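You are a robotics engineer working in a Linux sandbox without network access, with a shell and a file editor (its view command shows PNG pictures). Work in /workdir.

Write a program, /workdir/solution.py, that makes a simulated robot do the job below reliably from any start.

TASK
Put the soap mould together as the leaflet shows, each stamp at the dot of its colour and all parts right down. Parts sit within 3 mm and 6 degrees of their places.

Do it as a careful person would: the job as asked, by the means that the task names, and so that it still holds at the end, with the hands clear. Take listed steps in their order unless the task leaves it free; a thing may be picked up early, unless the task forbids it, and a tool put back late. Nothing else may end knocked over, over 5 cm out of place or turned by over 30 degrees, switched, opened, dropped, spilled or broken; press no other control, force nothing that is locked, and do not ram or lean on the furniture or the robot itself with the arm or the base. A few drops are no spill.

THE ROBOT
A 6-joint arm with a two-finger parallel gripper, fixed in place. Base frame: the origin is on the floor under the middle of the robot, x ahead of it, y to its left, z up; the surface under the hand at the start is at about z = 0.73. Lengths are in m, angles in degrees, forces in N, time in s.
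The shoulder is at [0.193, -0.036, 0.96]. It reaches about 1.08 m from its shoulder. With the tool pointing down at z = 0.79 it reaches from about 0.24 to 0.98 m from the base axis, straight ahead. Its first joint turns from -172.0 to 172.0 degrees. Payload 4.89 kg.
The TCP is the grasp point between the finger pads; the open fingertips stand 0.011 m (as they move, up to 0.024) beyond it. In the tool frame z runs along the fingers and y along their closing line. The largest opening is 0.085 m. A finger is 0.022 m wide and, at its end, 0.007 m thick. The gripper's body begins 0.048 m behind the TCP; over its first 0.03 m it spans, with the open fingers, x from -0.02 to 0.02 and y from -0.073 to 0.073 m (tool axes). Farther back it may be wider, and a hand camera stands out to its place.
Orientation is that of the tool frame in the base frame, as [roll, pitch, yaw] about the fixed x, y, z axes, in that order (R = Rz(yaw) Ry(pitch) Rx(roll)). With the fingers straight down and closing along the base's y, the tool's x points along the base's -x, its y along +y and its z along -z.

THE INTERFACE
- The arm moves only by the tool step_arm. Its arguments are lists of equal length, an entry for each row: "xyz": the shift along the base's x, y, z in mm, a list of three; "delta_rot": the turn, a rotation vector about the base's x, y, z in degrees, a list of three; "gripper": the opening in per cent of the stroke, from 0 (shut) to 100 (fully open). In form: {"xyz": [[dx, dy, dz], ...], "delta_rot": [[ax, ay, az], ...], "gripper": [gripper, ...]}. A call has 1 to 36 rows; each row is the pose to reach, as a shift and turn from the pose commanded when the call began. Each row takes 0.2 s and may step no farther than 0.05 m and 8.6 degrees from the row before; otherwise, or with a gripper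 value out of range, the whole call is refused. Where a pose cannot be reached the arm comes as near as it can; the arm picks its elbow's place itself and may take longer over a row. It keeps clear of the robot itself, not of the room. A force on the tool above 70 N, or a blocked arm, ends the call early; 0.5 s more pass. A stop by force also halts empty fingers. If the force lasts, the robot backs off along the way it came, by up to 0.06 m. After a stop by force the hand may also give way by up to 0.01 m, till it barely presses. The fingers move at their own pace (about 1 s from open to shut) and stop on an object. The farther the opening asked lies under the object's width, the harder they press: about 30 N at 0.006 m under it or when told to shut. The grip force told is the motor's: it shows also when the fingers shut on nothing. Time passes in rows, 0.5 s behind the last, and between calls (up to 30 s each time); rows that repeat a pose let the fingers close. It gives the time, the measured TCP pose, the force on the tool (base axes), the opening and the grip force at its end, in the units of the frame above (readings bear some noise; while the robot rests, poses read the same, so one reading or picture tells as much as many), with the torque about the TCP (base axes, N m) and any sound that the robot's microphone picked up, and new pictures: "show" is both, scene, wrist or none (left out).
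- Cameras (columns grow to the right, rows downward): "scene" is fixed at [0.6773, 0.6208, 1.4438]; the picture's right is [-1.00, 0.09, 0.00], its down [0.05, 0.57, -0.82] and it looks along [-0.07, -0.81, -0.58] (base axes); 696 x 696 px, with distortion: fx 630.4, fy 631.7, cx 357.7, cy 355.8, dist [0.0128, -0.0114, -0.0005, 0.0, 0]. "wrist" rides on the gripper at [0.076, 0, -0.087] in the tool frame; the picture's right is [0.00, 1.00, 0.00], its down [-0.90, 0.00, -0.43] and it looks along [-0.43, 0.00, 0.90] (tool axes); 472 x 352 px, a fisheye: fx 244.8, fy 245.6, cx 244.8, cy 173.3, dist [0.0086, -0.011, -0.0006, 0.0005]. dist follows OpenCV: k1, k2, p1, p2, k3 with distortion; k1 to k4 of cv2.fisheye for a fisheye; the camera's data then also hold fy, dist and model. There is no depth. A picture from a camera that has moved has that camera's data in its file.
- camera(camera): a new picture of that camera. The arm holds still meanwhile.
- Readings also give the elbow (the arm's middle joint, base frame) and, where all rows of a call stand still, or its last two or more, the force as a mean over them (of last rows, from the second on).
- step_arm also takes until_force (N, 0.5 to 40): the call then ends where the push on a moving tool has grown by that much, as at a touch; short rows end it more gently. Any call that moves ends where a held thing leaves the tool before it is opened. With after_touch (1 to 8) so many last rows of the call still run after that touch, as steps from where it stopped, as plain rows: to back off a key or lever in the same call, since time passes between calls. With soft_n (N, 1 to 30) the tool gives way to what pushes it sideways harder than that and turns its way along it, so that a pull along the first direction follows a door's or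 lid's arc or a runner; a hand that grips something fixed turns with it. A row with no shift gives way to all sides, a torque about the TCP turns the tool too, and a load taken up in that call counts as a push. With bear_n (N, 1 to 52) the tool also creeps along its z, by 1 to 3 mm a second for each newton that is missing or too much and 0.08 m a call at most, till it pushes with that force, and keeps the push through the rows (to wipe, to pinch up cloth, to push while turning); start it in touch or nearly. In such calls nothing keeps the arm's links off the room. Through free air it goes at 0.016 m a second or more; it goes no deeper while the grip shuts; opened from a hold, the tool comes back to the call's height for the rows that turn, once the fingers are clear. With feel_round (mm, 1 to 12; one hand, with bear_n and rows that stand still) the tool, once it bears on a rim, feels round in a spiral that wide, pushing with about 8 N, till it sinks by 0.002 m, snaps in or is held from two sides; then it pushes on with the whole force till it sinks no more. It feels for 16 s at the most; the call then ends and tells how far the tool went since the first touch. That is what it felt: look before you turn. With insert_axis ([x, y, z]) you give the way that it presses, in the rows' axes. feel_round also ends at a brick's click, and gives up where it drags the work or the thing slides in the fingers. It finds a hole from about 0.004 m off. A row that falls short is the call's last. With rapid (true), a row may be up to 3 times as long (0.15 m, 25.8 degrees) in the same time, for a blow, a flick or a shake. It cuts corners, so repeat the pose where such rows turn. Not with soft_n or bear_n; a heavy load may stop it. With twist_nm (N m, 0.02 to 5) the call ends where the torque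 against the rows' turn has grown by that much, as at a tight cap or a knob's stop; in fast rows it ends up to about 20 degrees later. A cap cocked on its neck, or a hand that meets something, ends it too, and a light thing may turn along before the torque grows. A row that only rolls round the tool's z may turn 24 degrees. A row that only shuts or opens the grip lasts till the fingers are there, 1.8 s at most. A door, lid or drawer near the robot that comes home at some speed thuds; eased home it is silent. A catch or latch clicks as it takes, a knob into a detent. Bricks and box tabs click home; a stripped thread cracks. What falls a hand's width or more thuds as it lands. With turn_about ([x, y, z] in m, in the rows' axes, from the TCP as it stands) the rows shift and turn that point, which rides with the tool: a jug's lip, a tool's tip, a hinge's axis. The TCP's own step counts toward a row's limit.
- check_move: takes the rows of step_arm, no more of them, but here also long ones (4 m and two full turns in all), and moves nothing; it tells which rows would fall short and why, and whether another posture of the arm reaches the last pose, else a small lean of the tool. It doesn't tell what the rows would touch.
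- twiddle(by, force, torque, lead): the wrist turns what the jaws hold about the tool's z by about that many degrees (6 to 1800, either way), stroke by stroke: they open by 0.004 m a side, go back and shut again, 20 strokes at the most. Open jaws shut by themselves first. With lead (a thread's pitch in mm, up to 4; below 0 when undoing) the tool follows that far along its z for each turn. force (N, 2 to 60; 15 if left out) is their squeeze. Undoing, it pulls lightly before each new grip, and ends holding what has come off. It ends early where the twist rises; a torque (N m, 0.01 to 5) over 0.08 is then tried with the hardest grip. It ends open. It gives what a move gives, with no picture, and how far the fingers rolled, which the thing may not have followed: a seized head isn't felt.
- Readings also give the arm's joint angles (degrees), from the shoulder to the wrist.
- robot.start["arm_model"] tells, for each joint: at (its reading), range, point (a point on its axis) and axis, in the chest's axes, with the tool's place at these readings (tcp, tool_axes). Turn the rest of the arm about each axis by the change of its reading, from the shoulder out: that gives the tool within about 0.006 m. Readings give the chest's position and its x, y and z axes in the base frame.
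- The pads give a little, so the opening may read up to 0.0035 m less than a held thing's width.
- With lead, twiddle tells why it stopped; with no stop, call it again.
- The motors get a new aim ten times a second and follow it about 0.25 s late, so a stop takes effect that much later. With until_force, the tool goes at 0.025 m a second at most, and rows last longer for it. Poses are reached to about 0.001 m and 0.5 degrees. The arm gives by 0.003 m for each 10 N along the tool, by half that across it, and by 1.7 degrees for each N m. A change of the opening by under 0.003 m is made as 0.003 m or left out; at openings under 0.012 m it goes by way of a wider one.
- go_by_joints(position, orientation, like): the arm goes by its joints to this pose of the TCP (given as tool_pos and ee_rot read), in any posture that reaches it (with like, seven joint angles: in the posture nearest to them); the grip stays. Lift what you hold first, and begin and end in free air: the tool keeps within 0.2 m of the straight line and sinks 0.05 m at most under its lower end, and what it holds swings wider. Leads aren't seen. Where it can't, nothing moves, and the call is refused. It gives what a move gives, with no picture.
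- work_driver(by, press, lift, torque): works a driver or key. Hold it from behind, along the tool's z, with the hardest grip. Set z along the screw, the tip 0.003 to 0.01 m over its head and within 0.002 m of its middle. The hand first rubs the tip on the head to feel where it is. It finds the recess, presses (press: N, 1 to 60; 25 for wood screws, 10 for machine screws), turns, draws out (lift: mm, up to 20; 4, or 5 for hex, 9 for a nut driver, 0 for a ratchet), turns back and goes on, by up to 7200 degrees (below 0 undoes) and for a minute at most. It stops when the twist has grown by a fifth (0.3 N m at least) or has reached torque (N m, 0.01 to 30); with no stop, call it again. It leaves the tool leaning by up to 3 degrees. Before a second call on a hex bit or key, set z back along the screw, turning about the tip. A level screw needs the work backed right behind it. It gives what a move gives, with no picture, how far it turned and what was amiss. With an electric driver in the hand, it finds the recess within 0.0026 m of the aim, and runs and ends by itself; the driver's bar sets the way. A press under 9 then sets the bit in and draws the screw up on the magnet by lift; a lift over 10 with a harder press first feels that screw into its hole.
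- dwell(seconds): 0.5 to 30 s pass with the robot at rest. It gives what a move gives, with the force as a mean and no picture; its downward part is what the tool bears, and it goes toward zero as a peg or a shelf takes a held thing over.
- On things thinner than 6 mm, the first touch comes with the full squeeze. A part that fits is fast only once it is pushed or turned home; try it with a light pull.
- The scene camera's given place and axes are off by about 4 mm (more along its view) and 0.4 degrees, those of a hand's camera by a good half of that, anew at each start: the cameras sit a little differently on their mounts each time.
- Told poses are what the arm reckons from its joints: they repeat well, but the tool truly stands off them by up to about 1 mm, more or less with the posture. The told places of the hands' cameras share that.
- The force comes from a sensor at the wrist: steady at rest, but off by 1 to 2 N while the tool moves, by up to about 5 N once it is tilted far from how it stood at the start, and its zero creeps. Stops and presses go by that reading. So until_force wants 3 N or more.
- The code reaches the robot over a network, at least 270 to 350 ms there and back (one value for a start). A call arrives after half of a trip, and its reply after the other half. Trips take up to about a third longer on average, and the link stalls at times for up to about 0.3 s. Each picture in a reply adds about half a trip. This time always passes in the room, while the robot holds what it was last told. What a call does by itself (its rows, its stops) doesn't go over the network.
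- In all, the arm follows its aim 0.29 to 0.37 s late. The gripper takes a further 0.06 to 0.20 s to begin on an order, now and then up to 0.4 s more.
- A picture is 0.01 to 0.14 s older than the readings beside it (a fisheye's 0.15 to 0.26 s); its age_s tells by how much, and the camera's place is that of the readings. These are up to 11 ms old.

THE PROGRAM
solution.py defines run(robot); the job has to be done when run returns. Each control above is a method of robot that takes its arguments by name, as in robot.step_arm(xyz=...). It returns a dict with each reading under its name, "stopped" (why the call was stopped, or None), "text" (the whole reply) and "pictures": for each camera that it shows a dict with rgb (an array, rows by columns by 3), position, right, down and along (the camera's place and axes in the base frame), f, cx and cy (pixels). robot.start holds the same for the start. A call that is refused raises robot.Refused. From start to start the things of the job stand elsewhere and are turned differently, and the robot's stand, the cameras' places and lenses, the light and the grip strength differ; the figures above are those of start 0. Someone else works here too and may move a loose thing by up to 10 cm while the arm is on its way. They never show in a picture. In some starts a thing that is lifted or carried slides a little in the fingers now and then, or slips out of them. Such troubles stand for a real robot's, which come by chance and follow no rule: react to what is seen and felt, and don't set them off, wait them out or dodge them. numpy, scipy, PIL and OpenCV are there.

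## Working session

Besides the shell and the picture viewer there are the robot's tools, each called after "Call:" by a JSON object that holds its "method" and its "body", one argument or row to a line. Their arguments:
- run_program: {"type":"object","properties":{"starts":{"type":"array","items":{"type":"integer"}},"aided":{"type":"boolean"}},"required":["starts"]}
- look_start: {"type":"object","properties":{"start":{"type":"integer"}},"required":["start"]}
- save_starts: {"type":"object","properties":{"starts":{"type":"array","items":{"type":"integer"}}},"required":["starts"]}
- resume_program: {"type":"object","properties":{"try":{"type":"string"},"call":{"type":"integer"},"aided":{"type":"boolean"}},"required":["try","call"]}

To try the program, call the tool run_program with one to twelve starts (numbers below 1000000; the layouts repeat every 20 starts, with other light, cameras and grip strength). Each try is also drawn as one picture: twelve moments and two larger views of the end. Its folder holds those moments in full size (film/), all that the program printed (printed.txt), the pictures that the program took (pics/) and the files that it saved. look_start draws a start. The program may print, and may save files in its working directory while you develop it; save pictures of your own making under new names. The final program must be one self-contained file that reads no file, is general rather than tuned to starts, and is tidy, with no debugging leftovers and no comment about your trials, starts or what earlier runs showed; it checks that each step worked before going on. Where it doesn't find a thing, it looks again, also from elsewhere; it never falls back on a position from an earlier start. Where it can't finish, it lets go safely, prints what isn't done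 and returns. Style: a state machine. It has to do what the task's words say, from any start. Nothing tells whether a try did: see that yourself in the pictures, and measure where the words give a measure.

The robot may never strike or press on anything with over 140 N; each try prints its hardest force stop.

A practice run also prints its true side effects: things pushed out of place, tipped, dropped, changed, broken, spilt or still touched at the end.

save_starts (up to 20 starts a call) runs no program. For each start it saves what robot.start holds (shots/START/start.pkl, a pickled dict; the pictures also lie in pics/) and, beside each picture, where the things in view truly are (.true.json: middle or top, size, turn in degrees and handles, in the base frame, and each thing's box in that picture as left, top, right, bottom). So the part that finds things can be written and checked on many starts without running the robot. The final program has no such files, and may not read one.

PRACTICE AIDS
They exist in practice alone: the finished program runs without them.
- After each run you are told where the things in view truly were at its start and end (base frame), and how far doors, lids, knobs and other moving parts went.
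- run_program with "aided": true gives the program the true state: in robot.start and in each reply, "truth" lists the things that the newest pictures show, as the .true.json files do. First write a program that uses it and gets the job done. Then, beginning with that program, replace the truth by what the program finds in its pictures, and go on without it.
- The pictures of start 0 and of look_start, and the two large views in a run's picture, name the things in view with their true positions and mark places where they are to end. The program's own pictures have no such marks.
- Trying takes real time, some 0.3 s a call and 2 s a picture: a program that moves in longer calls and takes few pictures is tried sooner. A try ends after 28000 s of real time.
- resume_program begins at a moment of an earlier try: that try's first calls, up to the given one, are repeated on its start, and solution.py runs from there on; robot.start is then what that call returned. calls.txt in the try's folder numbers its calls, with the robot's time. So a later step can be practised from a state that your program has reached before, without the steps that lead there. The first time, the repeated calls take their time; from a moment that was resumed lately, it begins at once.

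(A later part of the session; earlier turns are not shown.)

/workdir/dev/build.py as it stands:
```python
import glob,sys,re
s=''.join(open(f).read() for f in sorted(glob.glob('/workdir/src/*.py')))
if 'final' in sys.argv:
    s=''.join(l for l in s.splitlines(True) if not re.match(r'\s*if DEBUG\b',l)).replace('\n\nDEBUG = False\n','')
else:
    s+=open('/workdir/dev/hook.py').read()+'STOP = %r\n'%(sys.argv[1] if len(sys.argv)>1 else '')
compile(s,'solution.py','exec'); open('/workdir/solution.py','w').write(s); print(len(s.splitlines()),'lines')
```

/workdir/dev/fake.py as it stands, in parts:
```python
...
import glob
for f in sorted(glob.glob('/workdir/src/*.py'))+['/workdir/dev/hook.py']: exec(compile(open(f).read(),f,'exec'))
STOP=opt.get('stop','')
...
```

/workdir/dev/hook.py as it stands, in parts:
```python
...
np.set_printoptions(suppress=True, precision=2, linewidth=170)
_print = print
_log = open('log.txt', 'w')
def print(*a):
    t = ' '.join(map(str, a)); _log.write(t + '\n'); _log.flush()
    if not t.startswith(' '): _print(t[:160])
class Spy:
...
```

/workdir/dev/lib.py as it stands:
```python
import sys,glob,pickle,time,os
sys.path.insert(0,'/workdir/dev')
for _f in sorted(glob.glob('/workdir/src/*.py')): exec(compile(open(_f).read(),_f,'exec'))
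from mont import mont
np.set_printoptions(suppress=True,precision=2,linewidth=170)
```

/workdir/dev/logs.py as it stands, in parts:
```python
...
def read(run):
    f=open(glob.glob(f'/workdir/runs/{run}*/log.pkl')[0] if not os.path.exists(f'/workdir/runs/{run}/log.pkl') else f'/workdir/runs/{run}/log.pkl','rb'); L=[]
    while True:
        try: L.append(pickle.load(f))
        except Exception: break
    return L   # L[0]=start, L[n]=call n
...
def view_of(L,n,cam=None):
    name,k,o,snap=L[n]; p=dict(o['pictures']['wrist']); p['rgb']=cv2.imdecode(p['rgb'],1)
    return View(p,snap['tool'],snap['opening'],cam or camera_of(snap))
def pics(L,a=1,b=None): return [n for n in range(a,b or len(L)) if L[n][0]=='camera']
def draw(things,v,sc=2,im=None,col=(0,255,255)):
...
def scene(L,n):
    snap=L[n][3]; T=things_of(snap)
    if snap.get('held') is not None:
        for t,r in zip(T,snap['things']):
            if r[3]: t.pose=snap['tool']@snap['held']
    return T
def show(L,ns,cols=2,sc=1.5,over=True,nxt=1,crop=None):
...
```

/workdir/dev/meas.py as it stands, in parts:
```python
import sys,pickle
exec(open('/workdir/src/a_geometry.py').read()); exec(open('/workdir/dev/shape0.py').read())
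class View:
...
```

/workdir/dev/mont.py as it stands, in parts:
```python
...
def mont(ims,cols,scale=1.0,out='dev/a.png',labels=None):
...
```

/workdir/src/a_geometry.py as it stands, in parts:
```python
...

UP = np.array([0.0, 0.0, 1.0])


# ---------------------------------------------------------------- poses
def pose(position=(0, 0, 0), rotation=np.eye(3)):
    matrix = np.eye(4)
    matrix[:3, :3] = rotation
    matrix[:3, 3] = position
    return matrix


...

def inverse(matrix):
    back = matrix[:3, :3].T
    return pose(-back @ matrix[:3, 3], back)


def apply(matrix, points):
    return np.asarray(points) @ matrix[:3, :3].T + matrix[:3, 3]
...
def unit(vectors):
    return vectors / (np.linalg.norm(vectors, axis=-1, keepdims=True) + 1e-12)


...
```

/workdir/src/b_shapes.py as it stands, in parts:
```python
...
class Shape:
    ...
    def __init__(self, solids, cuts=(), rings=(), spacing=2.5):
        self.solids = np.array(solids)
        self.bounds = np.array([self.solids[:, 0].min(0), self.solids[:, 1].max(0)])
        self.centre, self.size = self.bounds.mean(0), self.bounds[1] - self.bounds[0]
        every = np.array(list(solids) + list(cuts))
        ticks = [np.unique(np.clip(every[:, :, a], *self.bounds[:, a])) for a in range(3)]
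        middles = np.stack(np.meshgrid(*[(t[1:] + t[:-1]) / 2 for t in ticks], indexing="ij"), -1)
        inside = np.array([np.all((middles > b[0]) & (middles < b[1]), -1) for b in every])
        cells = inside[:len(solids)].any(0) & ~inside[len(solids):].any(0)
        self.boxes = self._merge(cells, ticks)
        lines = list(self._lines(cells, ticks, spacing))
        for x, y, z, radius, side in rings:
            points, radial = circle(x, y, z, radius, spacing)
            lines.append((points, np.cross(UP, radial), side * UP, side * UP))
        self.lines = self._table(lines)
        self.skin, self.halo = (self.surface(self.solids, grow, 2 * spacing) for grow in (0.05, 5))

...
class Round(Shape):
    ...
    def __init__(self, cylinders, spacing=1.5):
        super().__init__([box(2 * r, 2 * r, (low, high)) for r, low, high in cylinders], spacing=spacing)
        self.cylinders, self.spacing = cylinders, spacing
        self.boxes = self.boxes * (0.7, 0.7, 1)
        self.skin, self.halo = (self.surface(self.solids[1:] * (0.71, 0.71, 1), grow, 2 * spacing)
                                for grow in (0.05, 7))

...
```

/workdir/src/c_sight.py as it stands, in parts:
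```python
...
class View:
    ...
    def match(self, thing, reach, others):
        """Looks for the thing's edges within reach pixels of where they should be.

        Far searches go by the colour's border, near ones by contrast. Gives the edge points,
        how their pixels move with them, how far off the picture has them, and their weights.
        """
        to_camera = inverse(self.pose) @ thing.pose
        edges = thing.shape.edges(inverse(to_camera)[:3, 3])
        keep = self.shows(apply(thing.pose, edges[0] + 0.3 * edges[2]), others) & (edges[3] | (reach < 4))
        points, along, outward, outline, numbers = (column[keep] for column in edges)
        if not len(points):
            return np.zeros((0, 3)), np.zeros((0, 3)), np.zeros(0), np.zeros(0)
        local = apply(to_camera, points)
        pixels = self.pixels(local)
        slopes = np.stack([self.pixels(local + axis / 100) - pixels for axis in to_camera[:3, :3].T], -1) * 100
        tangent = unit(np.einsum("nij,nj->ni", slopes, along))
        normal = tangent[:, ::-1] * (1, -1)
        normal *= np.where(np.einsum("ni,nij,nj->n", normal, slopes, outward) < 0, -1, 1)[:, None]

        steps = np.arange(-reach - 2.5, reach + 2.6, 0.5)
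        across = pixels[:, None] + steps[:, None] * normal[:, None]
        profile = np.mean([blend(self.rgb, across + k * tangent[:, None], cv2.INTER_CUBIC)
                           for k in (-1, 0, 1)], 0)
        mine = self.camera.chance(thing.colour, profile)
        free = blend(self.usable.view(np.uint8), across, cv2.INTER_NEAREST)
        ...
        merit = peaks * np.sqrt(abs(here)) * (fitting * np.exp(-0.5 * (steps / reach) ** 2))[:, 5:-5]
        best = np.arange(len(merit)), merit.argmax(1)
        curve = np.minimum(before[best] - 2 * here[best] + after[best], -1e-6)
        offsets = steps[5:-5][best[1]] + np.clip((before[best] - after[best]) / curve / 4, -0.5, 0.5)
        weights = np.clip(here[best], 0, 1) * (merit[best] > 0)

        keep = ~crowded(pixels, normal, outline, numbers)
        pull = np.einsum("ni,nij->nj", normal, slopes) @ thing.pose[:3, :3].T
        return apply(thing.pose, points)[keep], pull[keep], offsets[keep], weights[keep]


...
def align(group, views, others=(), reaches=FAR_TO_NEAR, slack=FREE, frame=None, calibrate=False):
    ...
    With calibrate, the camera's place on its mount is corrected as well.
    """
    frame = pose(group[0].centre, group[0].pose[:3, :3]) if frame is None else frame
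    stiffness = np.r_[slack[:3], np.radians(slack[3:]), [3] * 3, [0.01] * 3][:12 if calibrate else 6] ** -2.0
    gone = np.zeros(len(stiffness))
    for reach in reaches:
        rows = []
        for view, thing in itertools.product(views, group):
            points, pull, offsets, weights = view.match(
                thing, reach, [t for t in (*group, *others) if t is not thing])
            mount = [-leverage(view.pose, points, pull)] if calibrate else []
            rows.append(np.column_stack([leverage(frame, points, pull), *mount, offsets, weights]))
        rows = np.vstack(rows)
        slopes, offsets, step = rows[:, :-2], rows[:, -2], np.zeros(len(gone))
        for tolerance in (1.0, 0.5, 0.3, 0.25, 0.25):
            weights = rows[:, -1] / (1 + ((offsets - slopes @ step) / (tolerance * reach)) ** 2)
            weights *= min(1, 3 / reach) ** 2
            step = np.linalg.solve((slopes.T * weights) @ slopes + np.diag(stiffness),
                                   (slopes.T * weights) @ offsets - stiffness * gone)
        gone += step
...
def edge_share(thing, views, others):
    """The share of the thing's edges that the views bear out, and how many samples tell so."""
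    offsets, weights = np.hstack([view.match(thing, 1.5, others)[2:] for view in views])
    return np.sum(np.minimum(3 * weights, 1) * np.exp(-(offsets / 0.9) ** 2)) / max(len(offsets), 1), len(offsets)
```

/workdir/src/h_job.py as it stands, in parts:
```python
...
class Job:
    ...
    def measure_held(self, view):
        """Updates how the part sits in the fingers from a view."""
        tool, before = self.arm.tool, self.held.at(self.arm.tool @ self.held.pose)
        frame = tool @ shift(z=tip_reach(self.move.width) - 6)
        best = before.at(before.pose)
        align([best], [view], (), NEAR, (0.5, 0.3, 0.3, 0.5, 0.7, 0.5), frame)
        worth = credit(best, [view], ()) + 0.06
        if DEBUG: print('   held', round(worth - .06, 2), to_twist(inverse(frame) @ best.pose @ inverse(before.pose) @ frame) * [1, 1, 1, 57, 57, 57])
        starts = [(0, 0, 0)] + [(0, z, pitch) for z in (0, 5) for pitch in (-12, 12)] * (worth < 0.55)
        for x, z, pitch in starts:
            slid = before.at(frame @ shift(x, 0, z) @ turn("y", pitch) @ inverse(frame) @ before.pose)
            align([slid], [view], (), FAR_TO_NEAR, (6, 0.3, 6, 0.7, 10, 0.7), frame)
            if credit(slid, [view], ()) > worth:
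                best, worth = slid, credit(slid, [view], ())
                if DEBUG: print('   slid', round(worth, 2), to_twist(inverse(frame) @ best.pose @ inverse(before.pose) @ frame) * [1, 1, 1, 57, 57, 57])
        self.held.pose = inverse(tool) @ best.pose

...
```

```bash
cd /workdir && sed -i 's/\* (worth < 0.55)/* int(worth < 0.55)/' src/h_job.py && time timeout 550 python3 dev/fake.py 0; grep -v '^    ' fake/0/log.txt | tail -70 | cut -c1-160
```

```text
insert: the bed is not where it was
insert: the bed is not where it was
insert: the bed is not where it was
insert: the bed is not where it was
insert: the bed is not where it was
insert: the bed is not where it was
insert: the bed is not where it was
insert: the bed is not where it was
insert: the bed is not where it was
insert: the bed is not where it was
insert: the bed is not where it was
insert: the bed is not where it was
insert: the bed is not where it was
insert: the bed is not where it was
Not done: green stamp, yellow stamp, pink stamp, long wall, long wall, pin, pin, pin, pin, short wall, short wall, divider, divider, divider, yoke, yoke
end calls 155 pics 55 t 213 cpu 30 loose 16
 > insert call 100 pic 36 t 155 cpu 24 yellow stamp
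   held 0.91 [ 0.01 -0.   -0.02  0.02 -0.02  0.  ]
   bed 0.03 488.0 [-0.55 -0.22  0.02  0.    0.    0.78]
insert: the bed is not where it was
 > recover call 101 pic 37 t 155 cpu 25 yellow stamp
 > carry call 103 pic 37 t 158 cpu 25 yellow stamp
   held 0.91 [ 0.02 -0.01 -0.01  0.01  0.04  0.01]
 > insert call 106 pic 38 t 161 cpu 25 yellow stamp
   held 0.91 [ 0.01  0.01 -0.02  0.01 -0.01  0.  ]
   bed 0.03 489.0 [-0.59 -0.2   0.02  0.    0.    0.76]
insert: the bed is not where it was
 > recover call 107 pic 39 t 161 cpu 25 yellow stamp
 > carry call 109 pic 39 t 164 cpu 25 yellow stamp
   held 0.91 [ 0.01 -0.   -0.01  0.01  0.03  0.  ]
 > insert call 112 pic 40 t 168 cpu 26 yellow stamp
   held 0.9 [ 0.   -0.   -0.02  0.01 -0.01  0.01]
   bed 0.03 490.0 [-0.7  -0.31  0.02  0.   -0.    0.68]
insert: the bed is not where it was
 > recover call 113 pic 41 t 168 cpu 26 yellow stamp
 > carry call 115 pic 41 t 170 cpu 26 yellow stamp
   held 0.91 [ 0.01 -0.   -0.01  0.01  0.04  0.  ]
 > insert call 118 pic 42 t 174 cpu 26 yellow stamp
   held 0.91 [ 0.   -0.   -0.02  0.01 -0.02  0.01]
   bed 0.03 490.0 [-0.75 -0.3   0.02  0.   -0.    0.69]
insert: the bed is not where it was
 > recover call 119 pic 43 t 174 cpu 26 yellow stamp
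 > carry call 121 pic 43 t 177 cpu 26 yellow stamp
   held 0.91 [ 0.01  0.   -0.01  0.01  0.04  0.  ]
 > insert call 124 pic 44 t 181 cpu 27 yellow stamp
   held 0.91 [ 0.    0.   -0.02  0.01 -0.01  0.01]
   bed 0.03 489.0 [-0.85 -0.25  0.02  0.    0.    0.77]
insert: the bed is not where it was
 > recover call 125 pic 45 t 181 cpu 27 yellow stamp
 > carry call 127 pic 45 t 183 cpu 27 yellow stamp
   held 0.91 [ 0.01 -0.   -0.    0.01  0.03 -0.  ]
 > insert call 130 pic 46 t 187 cpu 27 yellow stamp
   held 0.91 [ 0.01 -0.   -0.02  0.   -0.02  0.01]
   bed 0.02 489.0 [-0.99 -0.11  0.02  0.    0.    0.82]
insert: the bed is not where it was
 > recover call 131 pic 47 t 187 cpu 28 yellow stamp
 > carry call 133 pic 47 t 190 cpu 28 yellow stamp
   held 0.91 [ 0.01 -0.   -0.    0.01  0.03 -0.01]
 > insert call 136 pic 48 t 194 cpu 28 yellow stamp
   held 0.91 [ 0.   -0.01 -0.02  0.   -0.02  0.01]
   bed 0.03 489.0 [-0.96 -0.18  0.02  0.   -0.    0.68]
insert: the bed is not where it was
 > recover call 137 pic 49 t 194 cpu 28 yellow stamp
 > carry call 139 pic 49 t 196 cpu 28 yellow stamp
   held 0.91 [ 0.01  0.   -0.    0.    0.03  0.01]
 > insert call 142 pic 50 t 200 cpu 28 yellow stamp
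   held 0.91 [-0.   -0.   -0.02  0.01 -0.02  0.01]
   bed 0.03 489.0 [-0.95 -0.15  0.02  0.    0.    0.73]
insert: the bed is not where it was
 > recover call 143 pic 51 t 200 cpu 29 yellow stamp
 > carry call 145 pic 51 t 203 cpu 29 yellow stamp
   held 0.91 [ 0.01 -0.   -0.    0.01  0.04 -0.01]
 > insert call 148 pic 52 t 207 cpu 29 yellow stamp
   held 0.91 [-0.   -0.   -0.01  0.   -0.02  0.  ]
   bed 0.03 490.0 [-0.64 -0.38  0.02  0.   -0.    0.69]
insert: the bed is not where it was
 > recover call 149 pic 53 t 207 cpu 29 yellow stamp
 > carry call 151 pic 53 t 209 cpu 29 yellow stamp
   held 0.91 [ 0.01  0.   -0.    0.    0.04  0.01]
 > insert call 154 pic 54 t 213 cpu 30 yellow stamp
   held 0.91 [ 0.    0.   -0.02  0.   -0.02  0.01]
   bed 0.03 490.0 [-0.7  -0.27  0.02  0.   -0.    0.7 ]
insert: the bed is not where it was
 > give_up call 155 pic 55 t 213 cpu 30 yellow stamp
Not done: green stamp, yellow stamp, pink stamp, long wall, long wall, pin, pin, pin, pin, short wall, short wall, divider, divider, divider, yoke, yoke
end calls 155 pics 55 t 213 cpu 30 loose 16
real	0m28.352s
user	0m29.637s
sys	0m0.208s
```

```bash
cd /workdir && sed -i "s#f=open(glob.glob#f=open(f'/workdir/{run}/log.pkl','rb') if run.startswith('fake') else open(glob.glob#" dev/logs.py && grep -v '^    ' fake/0/log.txt | sed -n 8,50p | cut -c1-160; python3 - <<'E'
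exec(open('dev/logs.py').read())
L=read('fake/0'); P=pics(L); show(L,[P[20],P[21],P[22],P[-1]],sc=1)
E
```

```text
 > inspect call 32 pic 16 t 54 cpu 16 purple stamp
   inspect stamp 0.91 [ 203.88 -549.98  747.62] [0.01 0.01 1.  ]
 > pick call 36 pic 18 t 60 cpu 17 purple stamp
   grip 42.0 42.01788829262159 0 [0 0 0] [ 0.   -0.    0.01 -0.   -0.    0.  ]
 > lift call 42 pic 19 t 70 cpu 17 purple stamp
 > carry call 44 pic 19 t 73 cpu 18 purple stamp
   held 0.99 [ 0.03 -0.01  0.02  0.   -0.04 -0.03]
 > insert call 47 pic 20 t 79 cpu 18 purple stamp
   held 0.99 [-0.01 -0.01  0.01  0.01 -0.03 -0.03]
   bed 0.94 590.0 [-0.01 -0.14 -0.    0.    0.    0.01]
   held 0.99 [-0.01 -0.    0.01 -0.   -0.03 -0.  ]
   bed 0.83 540.0 [ 0.04  0.02  0.    0.    0.   -0.05]
   in -1.08 [0 0 0] [0 0 0] [-0.02 -0.07 -1.08  0.    0.    0.  ]
 > verify call 54 pic 22 t 87 cpu 19 purple stamp
   bed 0.06 399.0 [ 0.35  2.08  0.02  0.    0.   -0.57]
   verify purple stamp [1.44 0.  ] 0.92
 > choose call 59 pic 24 t 91 cpu 19 
 > inspect call 59 pic 24 t 91 cpu 20 yellow stamp
   inspect stamp 0.99 [ 295.45 -458.51  749.76] [-0.04 -0.04  1.  ]
 > pick call 63 pic 26 t 99 cpu 21 yellow stamp
   grip 54.0 54.0269727681305 0 [0 0 0] [ 0.  0. -0.  0.  0.  0.]
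 > lift call 71 pic 27 t 118 cpu 22 yellow stamp
 > carry call 73 pic 27 t 121 cpu 22 yellow stamp
   held 0.89 [ 0.04 -0.02  0.04 -0.    0.79  0.07]
 > insert call 76 pic 28 t 129 cpu 22 yellow stamp
   held 0.9 [ 0.   -0.   -0.01  0.01  0.31  0.03]
   bed 0.03 490.0 [-0.9  -0.38  0.02  0.   -0.    0.73]
insert: the bed is not where it was
 > recover call 77 pic 29 t 129 cpu 22 yellow stamp
 > carry call 79 pic 29 t 132 cpu 22 yellow stamp
   held 0.91 [ 0.02  0.   -0.02  0.02  0.11  0.01]
 > insert call 82 pic 30 t 135 cpu 23 yellow stamp
   held 0.9 [ 0.02 -0.   -0.03  0.02  0.06  0.01]
   bed 0.03 489.0 [-0.71 -0.3   0.02  0.   -0.    0.67]
insert: the bed is not where it was
 > recover call 83 pic 31 t 135 cpu 23 yellow stamp
 > carry call 85 pic 31 t 138 cpu 23 yellow stamp
   held 0.91 [ 0.02 -0.   -0.02  0.02  0.05  0.01]
 > insert call 88 pic 32 t 142 cpu 23 yellow stamp
   held 0.91 [ 0.01  0.   -0.03  0.01 -0.01  0.01]
   bed 0.03 491.0 [-0.61 -0.49  0.02  0.   -0.    0.58]
insert: the bed is not where it was
 > recover call 89 pic 33 t 142 cpu 24 yellow stamp
```

View /workdir/dev/a.png

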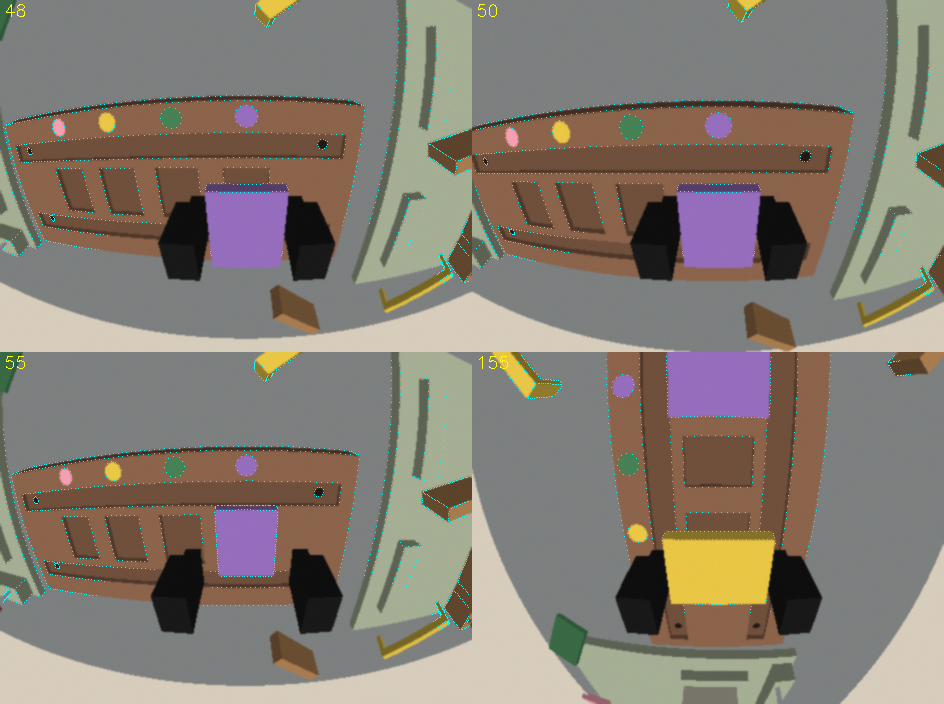

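```bash
cd /workdir && python3 - <<'E'
p='src/a_geometry.py'; s=open(p).read()
s=s.replace('''def inverse(matrix):
    back = matrix[:3, :3].T
    return pose(-back @ matrix[:3, 3], back)


''','').replace("UP = np.array([0.0, 0.0, 1.0])\n","UP = np.array([0.0, 0.0, 1.0])\ninverse = np.linalg.inv\n"); open(p,'w').write(s)
E
cat > dev/st.sh <<'E'
#!/bin/bash
# compact view of a log: states on one line per part
grep -v '^    [a-z]' $1 | awk '/^ > /{ if($2=="choose"){printf "\n"}; printf "[%s %s]", substr($2,1,4), $4; if($2=="inspect"){printf "%s %s",$11,$12}; next} {sub(/^ +/,""); gsub(/ +/," "); printf " %s", $0}' | cut -c1-${2:-900}; echo
E
chmod +x dev/st.sh
(timeout 550 python3 dev/fake.py 0 > /tmp/f0.txt &  timeout 550 python3 dev/fake.py 1 > /tmp/f1.txt; wait); tail -n 20 /tmp/f0.txt /tmp/f1.txt | uniq -c
```

```text
      1 ==> /tmp/f0.txt <==
      3 insert: the long wall stopped 5 mm short of its seat
     11 insert: the way down is not free (force)
      1 Not done: long wall, long wall, pin, pin, pin, pin, short wall, short wall, divider, divider, divider, yoke, yoke
      1 end calls 303 pics 98 t 424 cpu 57 loose 13
      1 
      1 ==> /tmp/f1.txt <==
     10 insert: the long wall stopped 8 mm short of its seat
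      1 insert: the long wall stopped 6 mm short of its seat
      3 insert: the way down is not free (force)
      1 Not done: long wall, long wall, pin, pin, pin, pin, short wall, short wall, divider, divider, divider, yoke, yoke
      1 end calls 290 pics 93 t 400 cpu 51 loose 13
```

```bash
cd /workdir && dev/st.sh fake/0/log.txt 1300 | tail -3; dev/st.sh fake/1/log.txt 1300 | tail -2
```

```text
[choo 115][insp 115]pink stamp inspect stamp 0.97 [ 148.1 -457.33 753.37] [ 0.21 -0.04 0.98][pick 119] grip 54.0 54.065198375627745 0 [0 0 0] [-0. -0. 0. -0. -0. 0.][lift 125][carr 127] held 0.93 [ 0.16 -0.02 0.01 -0.08 0.08 0.09][set_ 128] held 0.93 [ 0.02 -0. -0.01 -0.04 0.02 0.03] down -1.125 [0 0 0][insp 135]pink stamp inspect stamp 0.95 [ 382.44 -218.69 735.41] [ 0. -0. 1.][pick 141] grip 54.0 54.02677688062777 0 [0 0 0] [ 0. 0. 0. -0. -0. 0.][lift 147][carr 149] held 0.96 [ 0.17 -0.02 0.05 0.02 -0.03 -0.05][inse 152] held 0.96 [-0.01 -0.01 0.02 -0. -0.01 -0.01] bed 0.88 364.0 [-0.13 -0.04 -0. -0. -0. 0.01] held 0.93 [-0.07 0. 0.03 -0.01 -0.07 -0.01] bed 0.84 334.0 [ 0.05 -0.01 -0. -0. 0. 0.02] in -1.08 [0 0 0] [0 0 0] [-0. -0. -1.08 0. 0. -0. ][veri 159] bed 0.91 823.0 [ 0.17 0.04 -0. -0. 0. -0.05] verify pink stamp [1.05 0.65] 0.89
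[choo 164][insp 164]wood long inspect long wall 0.6 [860.11 -7.45 760.35] [ 0.06 -0.07 1. ][pick 168] grip 16.0 16.019390373815256 0 [0 0 0] [ 0. 0. 0. 0. -0. -0.][lift 174][carr 176] held 0.39 [ 0.09 -0. -0.01 -0.11 -0.16 -0.02] slid 0.54 [14.58 0.01 -1.07 -0.01 -1.57 -0.06] slid 0.61 [16.2 0.01 0.17 -0.03 -0.64 -0.05][inse 179] held 0.54 [ 0.1 0.03 -0.01 0.01 0.04 -0.02] bed 0.81 375.0 [-0.33 -0.15 -0. 0. -0. 0.08] held 0.44 [ 0.1 -0.02 -0.02 -0.02 0.06 0. ] bed 0.76 345.0 [ 0.17 -0. -0. 0. -0. -0.06] in 5.33 [0 0 0] [0 0 0] [ 0. 0. 5.33 -0. -0. 0. ] insert: the long wall stopped 5 mm short of its seat[reco 184][carr 186] held 0.58 [ 0.1 0.02 -0.01 0. 0.02 -0.01][inse 189] held 0.44 [ 0.1 0.03 -0. 0.01 0.01 -0.03] bed 0.8 377.0 [-0.11 0.02 -0. 0. -0. 0.02] held 0.5 [ 0.1 -0.01 -0.02 -0.01 0.08 -0.01] bed 0.73 344.0 [ 0.01 -0.04 -0. 0. -0. -0.01] in 4.88 [0 0 0] [0 0 0] [ 0. 0. 4.87 0. -0. -0. ] insert: the long wall stopped 5 mm short of its seat[reco 194][carr 196] held 0.53 [ 0.1 0.01 -0. -0. -0.02 0.01][inse 199] held 0.51 [ 0.1 0.01 0. -0. -0.04 -0.01] bed 0.79 378.0 [ 0.03 0.04 -0. 0. -0. 0. ] held 0.5 [ 0.1 -0.02 -0.01 -0.02 0.05 0. ] bed 0.76 345.0 [ 0.08 -0.03 -0. 0. -0. -0.01] in 4.88 [0 0 0] [0 0 0] [ 0. 0. 4.87 -0. -0. 0. ] insert: the long wall stopped 5 mm short of

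[choo 143][insp 143]wood long inspect long wall 0.67 [914.26 -88.65 763.11] [-0. -0.01 1. ][pick 147] grip 16.0 16.014543157371083 0 [0 0 0] [ 0. -0. -0. 0. -0. 0.][lift 153][carr 155] held 0.4 [-0.06 0.02 0. 0.15 -0.16 0.02] slid 0.46 [14.03 0.03 -1.59 0.01 -2.36 0.04] slid 0.51 [15.45 0.04 -0.53 0.02 -1.38 0.03][inse 158] held 0.5 [ 0.11 0.02 -0.01 0. 0. -0.01] bed 0.8 372.0 [ 0.02 -0.13 -0. 0. -0. 0.01] held 0.58 [ 0.11 -0. -0.01 -0.01 0.03 -0. ] bed 0.73 343.0 [-0.06 -0.04 -0. 0. -0. -0.01] in 8.08 [0 0 0] [0 0 0] [ 0. -0. 8.08 -0. -0. 0. ] insert: the long wall stopped 8 mm short of its seat[reco 163][carr 165] held 0.6 [ 0.11 0.02 -0.01 0.01 0.02 -0.02][inse 168] held 0.55 [ 0.11 0.01 0. -0. -0.03 -0. ] bed 0.81 372.0 [-0.12 0.04 -0. 0. -0. 0.05] held 0.53 [ 0.11 -0.01 -0.01 -0.01 0.03 -0.01] bed 0.76 344.0 [ 0.15 -0.05 -0. 0. -0. -0.05] in 8.08 [0 0 0] [0 0 0] [ 0. -0. 8.08 0. 0. -0. ] insert: the long wall stopped 8 mm short of its seat[reco 173][carr 175] held 0.57 [ 0.11 0.01 -0. -0. -0.03 0. ][inse 178] held 0.55 [ 0.15 -0. -0. -0.01 -0.02 0. ] bed 0.8 372.0 [ 0. 0.04 -0. 0. -0. 0.03] held 0.58 [ 0.15 -0.02 -0.01 -0.03 0.01 0.02] bed 0.75 344.0 [ 0.11 -0.02 -0. 0. -0. -0.04] in 8.08 [0 0 0] [0 0 0] [ 0. 0. 8.08 -0. 0. 0. ] insert: the long wall stopped 8 mm short of it
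```

```bash
cd /workdir && python3 - <<'E'
exec(open('dev/logs.py').read())
L=read('fake/1'); print(pics(L,143,165)); 
ims=[]
for n,m in ((pics(L,147)[0],1),(pics(L,155)[0],0),(pics(L,155)[0],1),(pics(L,158)[0],1)):
    v=view_of(L,n); T=scene(L,n+m if m==0 else n); 
    if m and L[n+1][3]['held'] is not None:
        for t,r in zip(T,L[n][3]['things']):
            if r[3]: t.pose=L[n][3]['tool']@L[n+1][3]['held']
    ims.append(draw(T,v,1.5))
mont(ims,2)
E
```

```text
[143, 145, 147, 151, 156, 159, 161]
```

View /workdir/dev/a.png

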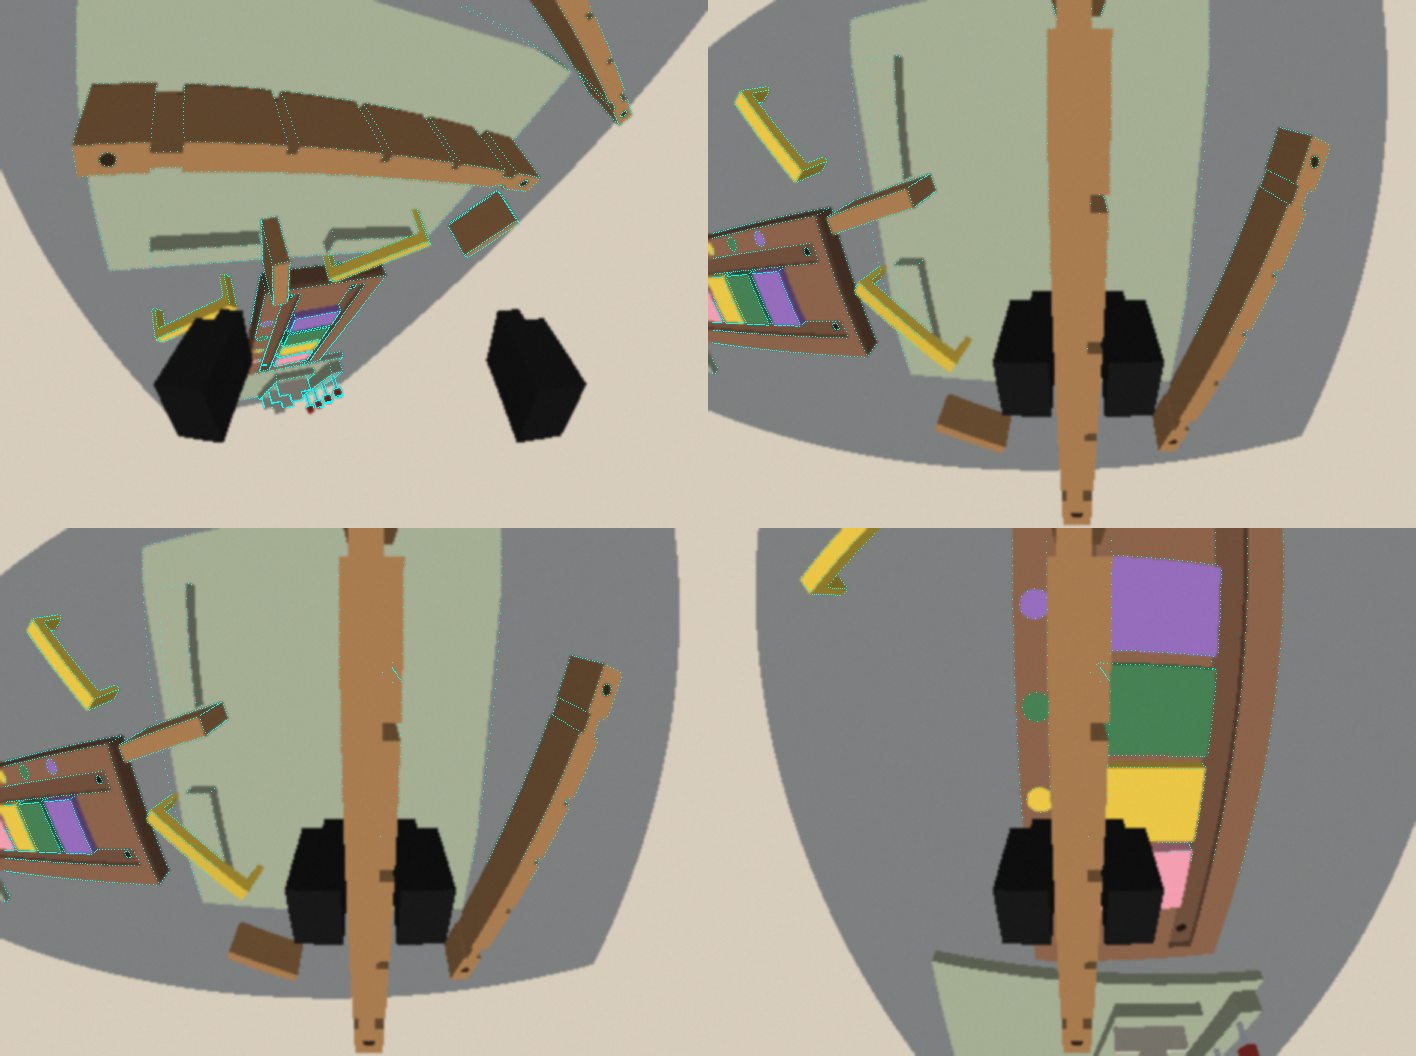

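```bash
cd /workdir && python3 - <<'E'
p='src/c_sight.py'; s=open(p).read()
s=s.replace('''Gives the edge points,
        how their pixels move with them, how far off the picture has them, and their weights.''','''Gives the edge points,
        how their pixels move with them, how far off the picture has them, how clearly it
        shows them, and how much of an edge each one stands for.''')
s=s.replace("return np.zeros((0, 3)), np.zeros((0, 3)), np.zeros(0), np.zeros(0)","return np.zeros((0, 3)), np.zeros((0, 3)), *np.zeros((3, 0))")
s=s.replace('''        tangent = unit(np.einsum("nij,nj->ni", slopes, along))
''','''        tangent = np.einsum("nij,nj->ni", slopes, along)
        lengths = np.minimum(np.linalg.norm(tangent, axis=1) * thing.shape.spacing / 3, 2)
        tangent = unit(tangent)
''')
s=s.replace("offsets[keep], weights[keep]","offsets[keep], weights[keep], lengths[keep]")
s=s.replace("points, pull, offsets, weights = view.match(","points, pull, offsets, weights, lengths = view.match(")
s=s.replace("*mount, offsets, weights]","*mount, offsets, weights * lengths]")
s=s.replace('''    offsets, weights = np.hstack([view.match(thing, 1.5, others)[2:] for view in views])
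    return np.sum(np.minimum(3 * weights, 1) * np.exp(-(offsets / 0.9) ** 2)) / max(len(offsets), 1), len(offsets)''','''    offsets, weights, lengths = np.hstack([view.match(thing, 1.5, others)[2:] for view in views])
    borne_out = np.minimum(3 * weights, 1) * np.exp(-(offsets / 0.9) ** 2)
    return borne_out @ lengths / max(lengths.sum(), 1), lengths.sum()''')
open(p,'w').write(s)
p='src/b_shapes.py'; s=open(p).read()
s=s.replace("        self.solids = np.array(solids)\n","        self.solids, self.spacing = np.array(solids), spacing\n").replace("self.cylinders, self.spacing = cylinders, spacing","self.cylinders = cylinders")
open(p,'w').write(s)
p='dev/hook.py'; s=open(p).read()
s=s.replace("    if not t.startswith(' '): _print(t[:160])","    if not t.startswith(' ') and (len(_said) < 6 or t.startswith(('end', 'The', 'Not'))) and t not in _said: _said.add(t); _print(t[:110])").replace("_print = print\n","_print = print; _said = set()\n")
open(p,'w').write(s)
E
(timeout 570 python3 dev/fake.py 0 > /tmp/f0.txt &  timeout 570 python3 dev/fake.py 1 > /tmp/f1.txt; wait); tail -n 20 /tmp/f0.txt /tmp/f1.txt | uniq -c
```

```text
      1 ==> /tmp/f0.txt <==
      1 verify: the pin does not sit right
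      1 inspect: no free way
      1 Not done: pin, pin, pin, short wall, short wall, divider, divider, divider, yoke, yoke
      1 end calls 1051 pics 415 t 1597 cpu 402 loose 10
      1 
      1 ==> /tmp/f1.txt <==
      1 insert: the long wall stopped 4 mm short of its seat
      1 verify: the pin does not sit right
      1 inspect: no free way
      1 survey: no free way
      1 Not done: pin, pin, pin, pin, short wall, short wall, divider, divider, divider, yoke, yoke
      1 end calls 693 pics 267 t 1079 cpu 253 loose 11
```

```bash
cd /workdir && python3 dev/build.py; dev/st.sh fake/0/log.txt 1500 | sed -n 8,10p; dev/st.sh fake/1/log.txt 1300 | sed -n 6,6p;  grep -A3 -B12 "no free way" fake/0/log.txt | head -40 | cut -c1-150
```

```text
1762 lines
[choo 218][insp 218]red pin inspect pin 0.9 [ 321.1 -662.6 778.47] [0. 0.01 1. ][pick 222] grip 16.8 16.8 0 [0 0 0] [-0. 0. -0. 0. 0. 0.][lift 227][carr 229] held 0.59 [ 0.09 0.02 0.02 0.02 0.23 -0. ][inse 231] held 0.83 [-0.02 -0.02 0.01 0.14 -0.09 -0. ] bed 0.9 610.424061511605 [-0.23 -0.1 -0. -0. 0. 0. ] held 0.85 [-0.01 -0.01 -0. 0.07 -0.02 -0. ] bed 0.89 662.9781424042635 [-0.02 -0.03 -0. -0. 0. 0. ] in -2.0 [0 0 0] [0 0 0] [-0. 0. -2. -0. -0. -0.][veri 238] bed 0.85 1104.8394910978284 [ 0.04 0. -0. -0. 0. 0.01] verify pin [2.21 0.38] 0.87 verify: the pin does not sit right[reco 242][surv 242] bed 0.8 3168.703863673024 [-0.12 0.04 -0. 0. 0. -0.05]
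[choo 262][insp 262]red pin inspect: no free way[reco 262][surv 262] bed 0.8 3027.7811579490403 [ 0.07 -0.05 -0. 0. 0. -0.01]
[choo 282][insp 282]red pin inspect pin 0.9 [ 435.5 -547.97 778.62] [0. 0.01 1. ][pick 286] grip 16.8 16.8 0 [0 0 0] [ 0. -0. 0. 0. 0. 0.][lift 291][carr 293] held 0.55 [ 0.08 -0.03 0.03 -0.01 0.17 -0. ][inse 295] held 0.87 [-0.03 -0.02 -0.01 0.06 -0.02 -0. ] bed 0.8 724.0274041188676 [ 0.17 -0.2 -0. 0. -0. 0. ] held 0.89 [ 0.02 0.01 0.01 0.03 0.03 -0. ] bed 0.78 770.2562800357141 [ 0.01 -0.03 -0. 0. -0. -0.01] in -2.0 [0 0 0] [0 0 0] [-0. -0. -2. -0. 0. -0.][veri 302] bed 0.8 1610.590755555382 [ 0.01 0.07 -0. 0. -0. 0.03] verify pin [2.2 0.26] 0.85 verify: the pin does not sit right[reco 306][surv 306] bed 0.81 2995.6862897252113 [-0.31 0.12 -0. 0. -0. -0.01]
[choo 144][insp 144]wood long inspect long wall 0.72 [914.28 -88.59 763.09] [-0. -0.01 1. ][pick 148] grip 16.0 16.009892872902874 0 [0 0 0] [ 0. -0. -0. 0. -0. 0.][lift 155][carr 157] held 0.35 [-0.05 -0. -0.01 0.07 -0.13 0.01][inse 160] held 0.41 [ 0. -0. -0.03 -0. -0.01 -0. ] bed 0.91 455.3972383086969 [-0.08 -0.09 -0. 0. -0. -0.03] held 0.37 [-0.01 -0.01 -0.02 -0. -0.05 0.01] slid 0.45 [-0.12 -0.01 -1.3 0.08 -1.16 -0. ] bed 0.87 469.66348783765073 [-0.02 0.02 -0. 0. -0. 0.04] in 3.5 [0 0 0] [0 0 0] [ 0. -0. 3.5 -0. 0. -0. ] insert: the long wall stopped 4 mm short of its seat[reco 165][carr 167] held 0.4 [ 0.01 0.01 0. 0.03 0.06 -0.02][inse 170] held 0.44 [-0. 0. 0.01 0. 0.02 -0. ] slid 0.5 [ 0.05 0. 0.56 -0.04 0.52 0. ] bed 0.9 450.4444080547417 [-0.02 -0.03 -0. 0. -0. -0.04] held 0.51 [-0.01 -0. -0. -0.01 -0.03 0. ] bed 0.88 475.21947865738457 [ 0.02 0.02 -0. 0. -0. 0.04] in 1.67 [0 0 0] [0 0 0] [ 0. 0. 1.67 -0. -0. 0. ][veri 177] bed 0.91 1150.302519387545 [ 0.02 0.06 -0. 0. 0. 0.02]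 verify long wall [0.88 1.03] 0.39
   held 0.85 [-0.01 -0.01 -0.    0.07 -0.02 -0.  ]
   bed 0.89 662.9781424042635 [-0.02 -0.03 -0.   -0.    0.    0.  ]
   in -2.0 [0 0 0] [0 0 0] [-0.  0. -2. -0. -0. -0.]
 > verify call 238 pic 75 t 382 cpu 57 red pin
   bed 0.85 1104.8394910978284 [ 0.04  0.   -0.   -0.    0.    0.01]
   verify pin [2.21 0.38] 0.87
verify: the pin does not sit right
 > recover call 242 pic 77 t 385 cpu 58 red pin
 > survey call 242 pic 77 t 385 cpu 58 red pin
   bed 0.8 3168.703863673024 [-0.12  0.04 -0.    0.    0.   -0.05]
 > choose call 262 pic 87 t 414 cpu 63 
 > inspect call 262 pic 87 t 414 cpu 72 red pin
inspect: no free way
 > recover call 262 pic 87 t 414 cpu 72 red pin
 > survey call 262 pic 87 t 414 cpu 72 red pin
   bed 0.8 3027.7811579490403 [ 0.07 -0.05 -0.    0.    0.   -0.01]
--
   held 0.89 [ 0.02  0.01  0.01  0.03  0.03 -0.  ]
   bed 0.78 770.2562800357141 [ 0.01 -0.03 -0.    0.   -0.   -0.01]
   in -2.0 [0 0 0] [0 0 0] [-0. -0. -2. -0.  0. -0.]
 > verify call 302 pic 103 t 471 cpu 89 red pin
   bed 0.8 1610.590755555382 [ 0.01  0.07 -0.    0.   -0.    0.03]
   verify pin [2.2  0.26] 0.85
verify: the pin does not sit right
 > recover call 306 pic 105 t 474 cpu 90 red pin
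 > survey call 306 pic 105 t 474 cpu 90 red pin
   bed 0.81 2995.6862897252113 [-0.31  0.12 -0.    0.   -0.   -0.01]
 > choose call 326 pic 115 t 506 cpu 95 
 > inspect call 326 pic 115 t 506 cpu 104 red pin
inspect: no free way
 > recover call 326 pic 115 t 506 cpu 104 red pin
 > survey call 326 pic 115 t 506 cpu 104 red pin
   bed 0.82 3295.0050322259613 [ 0.12  0.02 -0.    0.   -0.    0.02]
--
   held 0.84 [-0.01  0.01  0.    0.12 -0.02  0.  ]
   bed 0.8 944.0254429332382 [ 0.01 -0.04 -0.    0.   -0.   -0.  ]
   in -2.0 [0 0 0] [0 0 0] [-0. -0. -2. -0. -0. -0.]
 > verify call 366 pic 131 t 566 cpu 122 red pin
   bed 0.81 1429.5969079341253 [ 0.04 -0.01 -0.   -0.   -0.   -0.01]
   verify pin [2.21 0.26] 0.83
```

Call:
{"method": "run_program", "body": {
  "starts": [0,2]
}}

```text
start 0: the program ran to its end; ended at 1147 s after 640 calls; force stops 0; side effects: sm side0 is still touched; picture: runs/011_start0/film.png
truly, at the start (base frame, m): soap mould bed middle [0.536, -0.333, 0.741], turned -133.0 degrees; purple soap stamp middle [0.205, -0.549, 0.749], turned -25.0 degrees; green soap stamp middle [0.285, -0.34, 0.747], turned -65.0 degrees; yellow soap stamp middle [0.296, -0.458, 0.749], turned -45.0 degrees; pink soap stamp middle [0.147, -0.457, 0.749], turned -150.0 degrees; long mould wall middle [0.86, -0.007, 0.761], turned 102.0 degrees; short mould wall middle [0.676, -0.116, 0.762], turned -25.0 degrees; brass yoke middle [0.506, -0.147, 0.746], turned 177.0 degrees; long mould wall middle [0.746, -0.066, 0.764], turned -41.0 degrees; short mould wall middle [0.732, -0.341, 0.75], turned -85.0 degrees; brass yoke middle [0.823, -0.217, 0.752], turned 0.0 degrees; white divider middle [0.368, -0.502, 0.77], turned -135.0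 degrees; white divider middle [0.322, -0.548, 0.77], turned -135.0 degrees; white divider middle [0.276, -0.594, 0.77], turned -135.0 degrees; red locking pin middle [0.436, -0.547, 0.777], turned -135.0 degrees; red locking pin middle [0.398, -0.585, 0.777], turned -135.0 degrees
truly, at the end (base frame, m): soap mould bed middle [0.536, -0.333, 0.741], turned -133.0 degrees; purple soap stamp middle [0.585, -0.28, 0.754], turned 47.0 degrees; green soap stamp middle [0.552, -0.315, 0.754], turned -133.0 degrees; yellow soap stamp middle [0.52, -0.351, 0.754], turned 47.0 degrees; pink soap stamp middle [0.487, -0.386, 0.754], turned -133.0 degrees; long mould wall middle [0.859, -0.007, 0.929], turned 102.0 degrees; short mould wall middle [0.676, -0.116, 0.762], turned -25.0 degrees; brass yoke middle [0.506, -0.147, 0.746], turned 177.0 degrees; long mould wall middle [0.509, -0.309, 0.769], turned -133.0 degrees; short mould wall middle [0.732, -0.341, 0.75], turned -85.0 degrees; brass yoke middle [0.823, -0.217, 0.752], turned 0.0 degrees; white divider middle [0.368, -0.502, 0.77], turned -135.0 degrees; white divider middle [0.322, -0.548, 0.77], turned -135.0 degrees; white divider middle [0.276, -0.594, 0.77], turned -135.0 degrees; red locking pin middle [0.436, -0.547, 0.777], turned -135.0 degrees; red locking pin middle [0.398, -0.585, 0.777], turned -135.0 degrees
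verify: the purple stamp does not sit right
inspect: no free way
survey: no free way
insert: the purple stamp stopped 3 mm short of its seat
pick: the fingers did not close on the stamp
verify: the long wall does not sit right
Not done: long wall, pin, pin, pin, pin, short wall, short wall, divider, divider, divider, yoke, yoke
end calls 640 pics 258 t 1147 cpu 73 loose 12

start 2: the program ran to its end; ended at 758 s after 429 calls; force stops 0; side effects: sm pin3 is still touched; picture: runs/011_start2/film.png
truly, at the start (base frame, m): soap mould bed middle [0.639, -0.224, 0.741], turned -134.0 degrees; purple soap stamp middle [0.297, -0.518, 0.74], turned -172.0 degrees; green soap stamp middle [0.324, -0.3, 0.749], turned -156.0 degrees; yellow soap stamp middle [0.366, -0.387, 0.749], turned 161.0 degrees; pink soap stamp middle [0.211, -0.373, 0.744], turned -140.0 degrees; long mould wall middle [0.919, 0.059, 0.764], turned -49.0 degrees; short mould wall middle [0.832, -0.196, 0.756], turned 174.0 degrees; brass yoke middle [0.731, 0.01, 0.758], turned 43.0 degrees; long mould wall middle [0.841, 0.041, 0.764], turned -46.0 degrees; short mould wall middle [0.846, -0.051, 0.762], turned -136.0 degrees; brass yoke middle [0.765, -0.26, 0.746], turned -64.0 degrees; white divider middle [0.474, -0.396, 0.77], turned -135.0 degrees; white divider middle [0.428, -0.442, 0.77], turned -135.0 degrees; white divider middle [0.382, -0.488, 0.77], turned -135.0 degrees; red locking pin middle [0.542, -0.441, 0.777], turned -135.0 degrees; red locking pin middle [0.504, -0.479, 0.777], turned -135.0 degrees
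truly, at the end (base frame, m): soap mould bed middle [0.639, -0.224, 0.741], turned -134.0 degrees; purple soap stamp middle [0.689, -0.172, 0.754], turned -134.0 degrees; green soap stamp middle [0.655, -0.207, 0.754], turned -134.0 degrees; yellow soap stamp middle [0.622, -0.241, 0.754], turned -134.0 degrees; pink soap stamp middle [0.589, -0.277, 0.754], turned 46.0 degrees; long mould wall middle [0.613, -0.199, 0.769], turned -134.0 degrees; short mould wall middle [0.832, -0.196, 0.756], turned 174.0 degrees; brass yoke middle [0.731, 0.01, 0.758], turned 43.0 degrees; long mould wall middle [0.665, -0.249, 0.769], turned 46.0 degrees; short mould wall middle [0.846, -0.051, 0.762], turned -136.0 degrees; brass yoke middle [0.765, -0.26, 0.746], turned -64.0 degrees; white divider middle [0.474, -0.396, 0.77], turned -135.0 degrees; white divider middle [0.428, -0.442, 0.77], turned -135.0 degrees; white divider middle [0.382, -0.488, 0.77], turned -135.0 degrees; red locking pin middle [0.542, -0.441, 0.777], turned -135.0 degrees; red locking pin middle [0.504, -0.479, 0.777], turned -135.0 degrees
pick: the fingers met something (None)
insert: the long wall stopped 3 mm short of its seat
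insert: the long wall stopped 9 mm short of its seat
insert: the long wall stopped 10 mm short of its seat
insert: the pin stopped 48 mm short of its seat
insert: the pin stopped 47 mm short of its seat
Not done: pin, pin, pin, pin, short wall, short wall, divider, divider, divider, yoke, yoke
end calls 429 pics 139 t 758 cpu 41 loose 11
```

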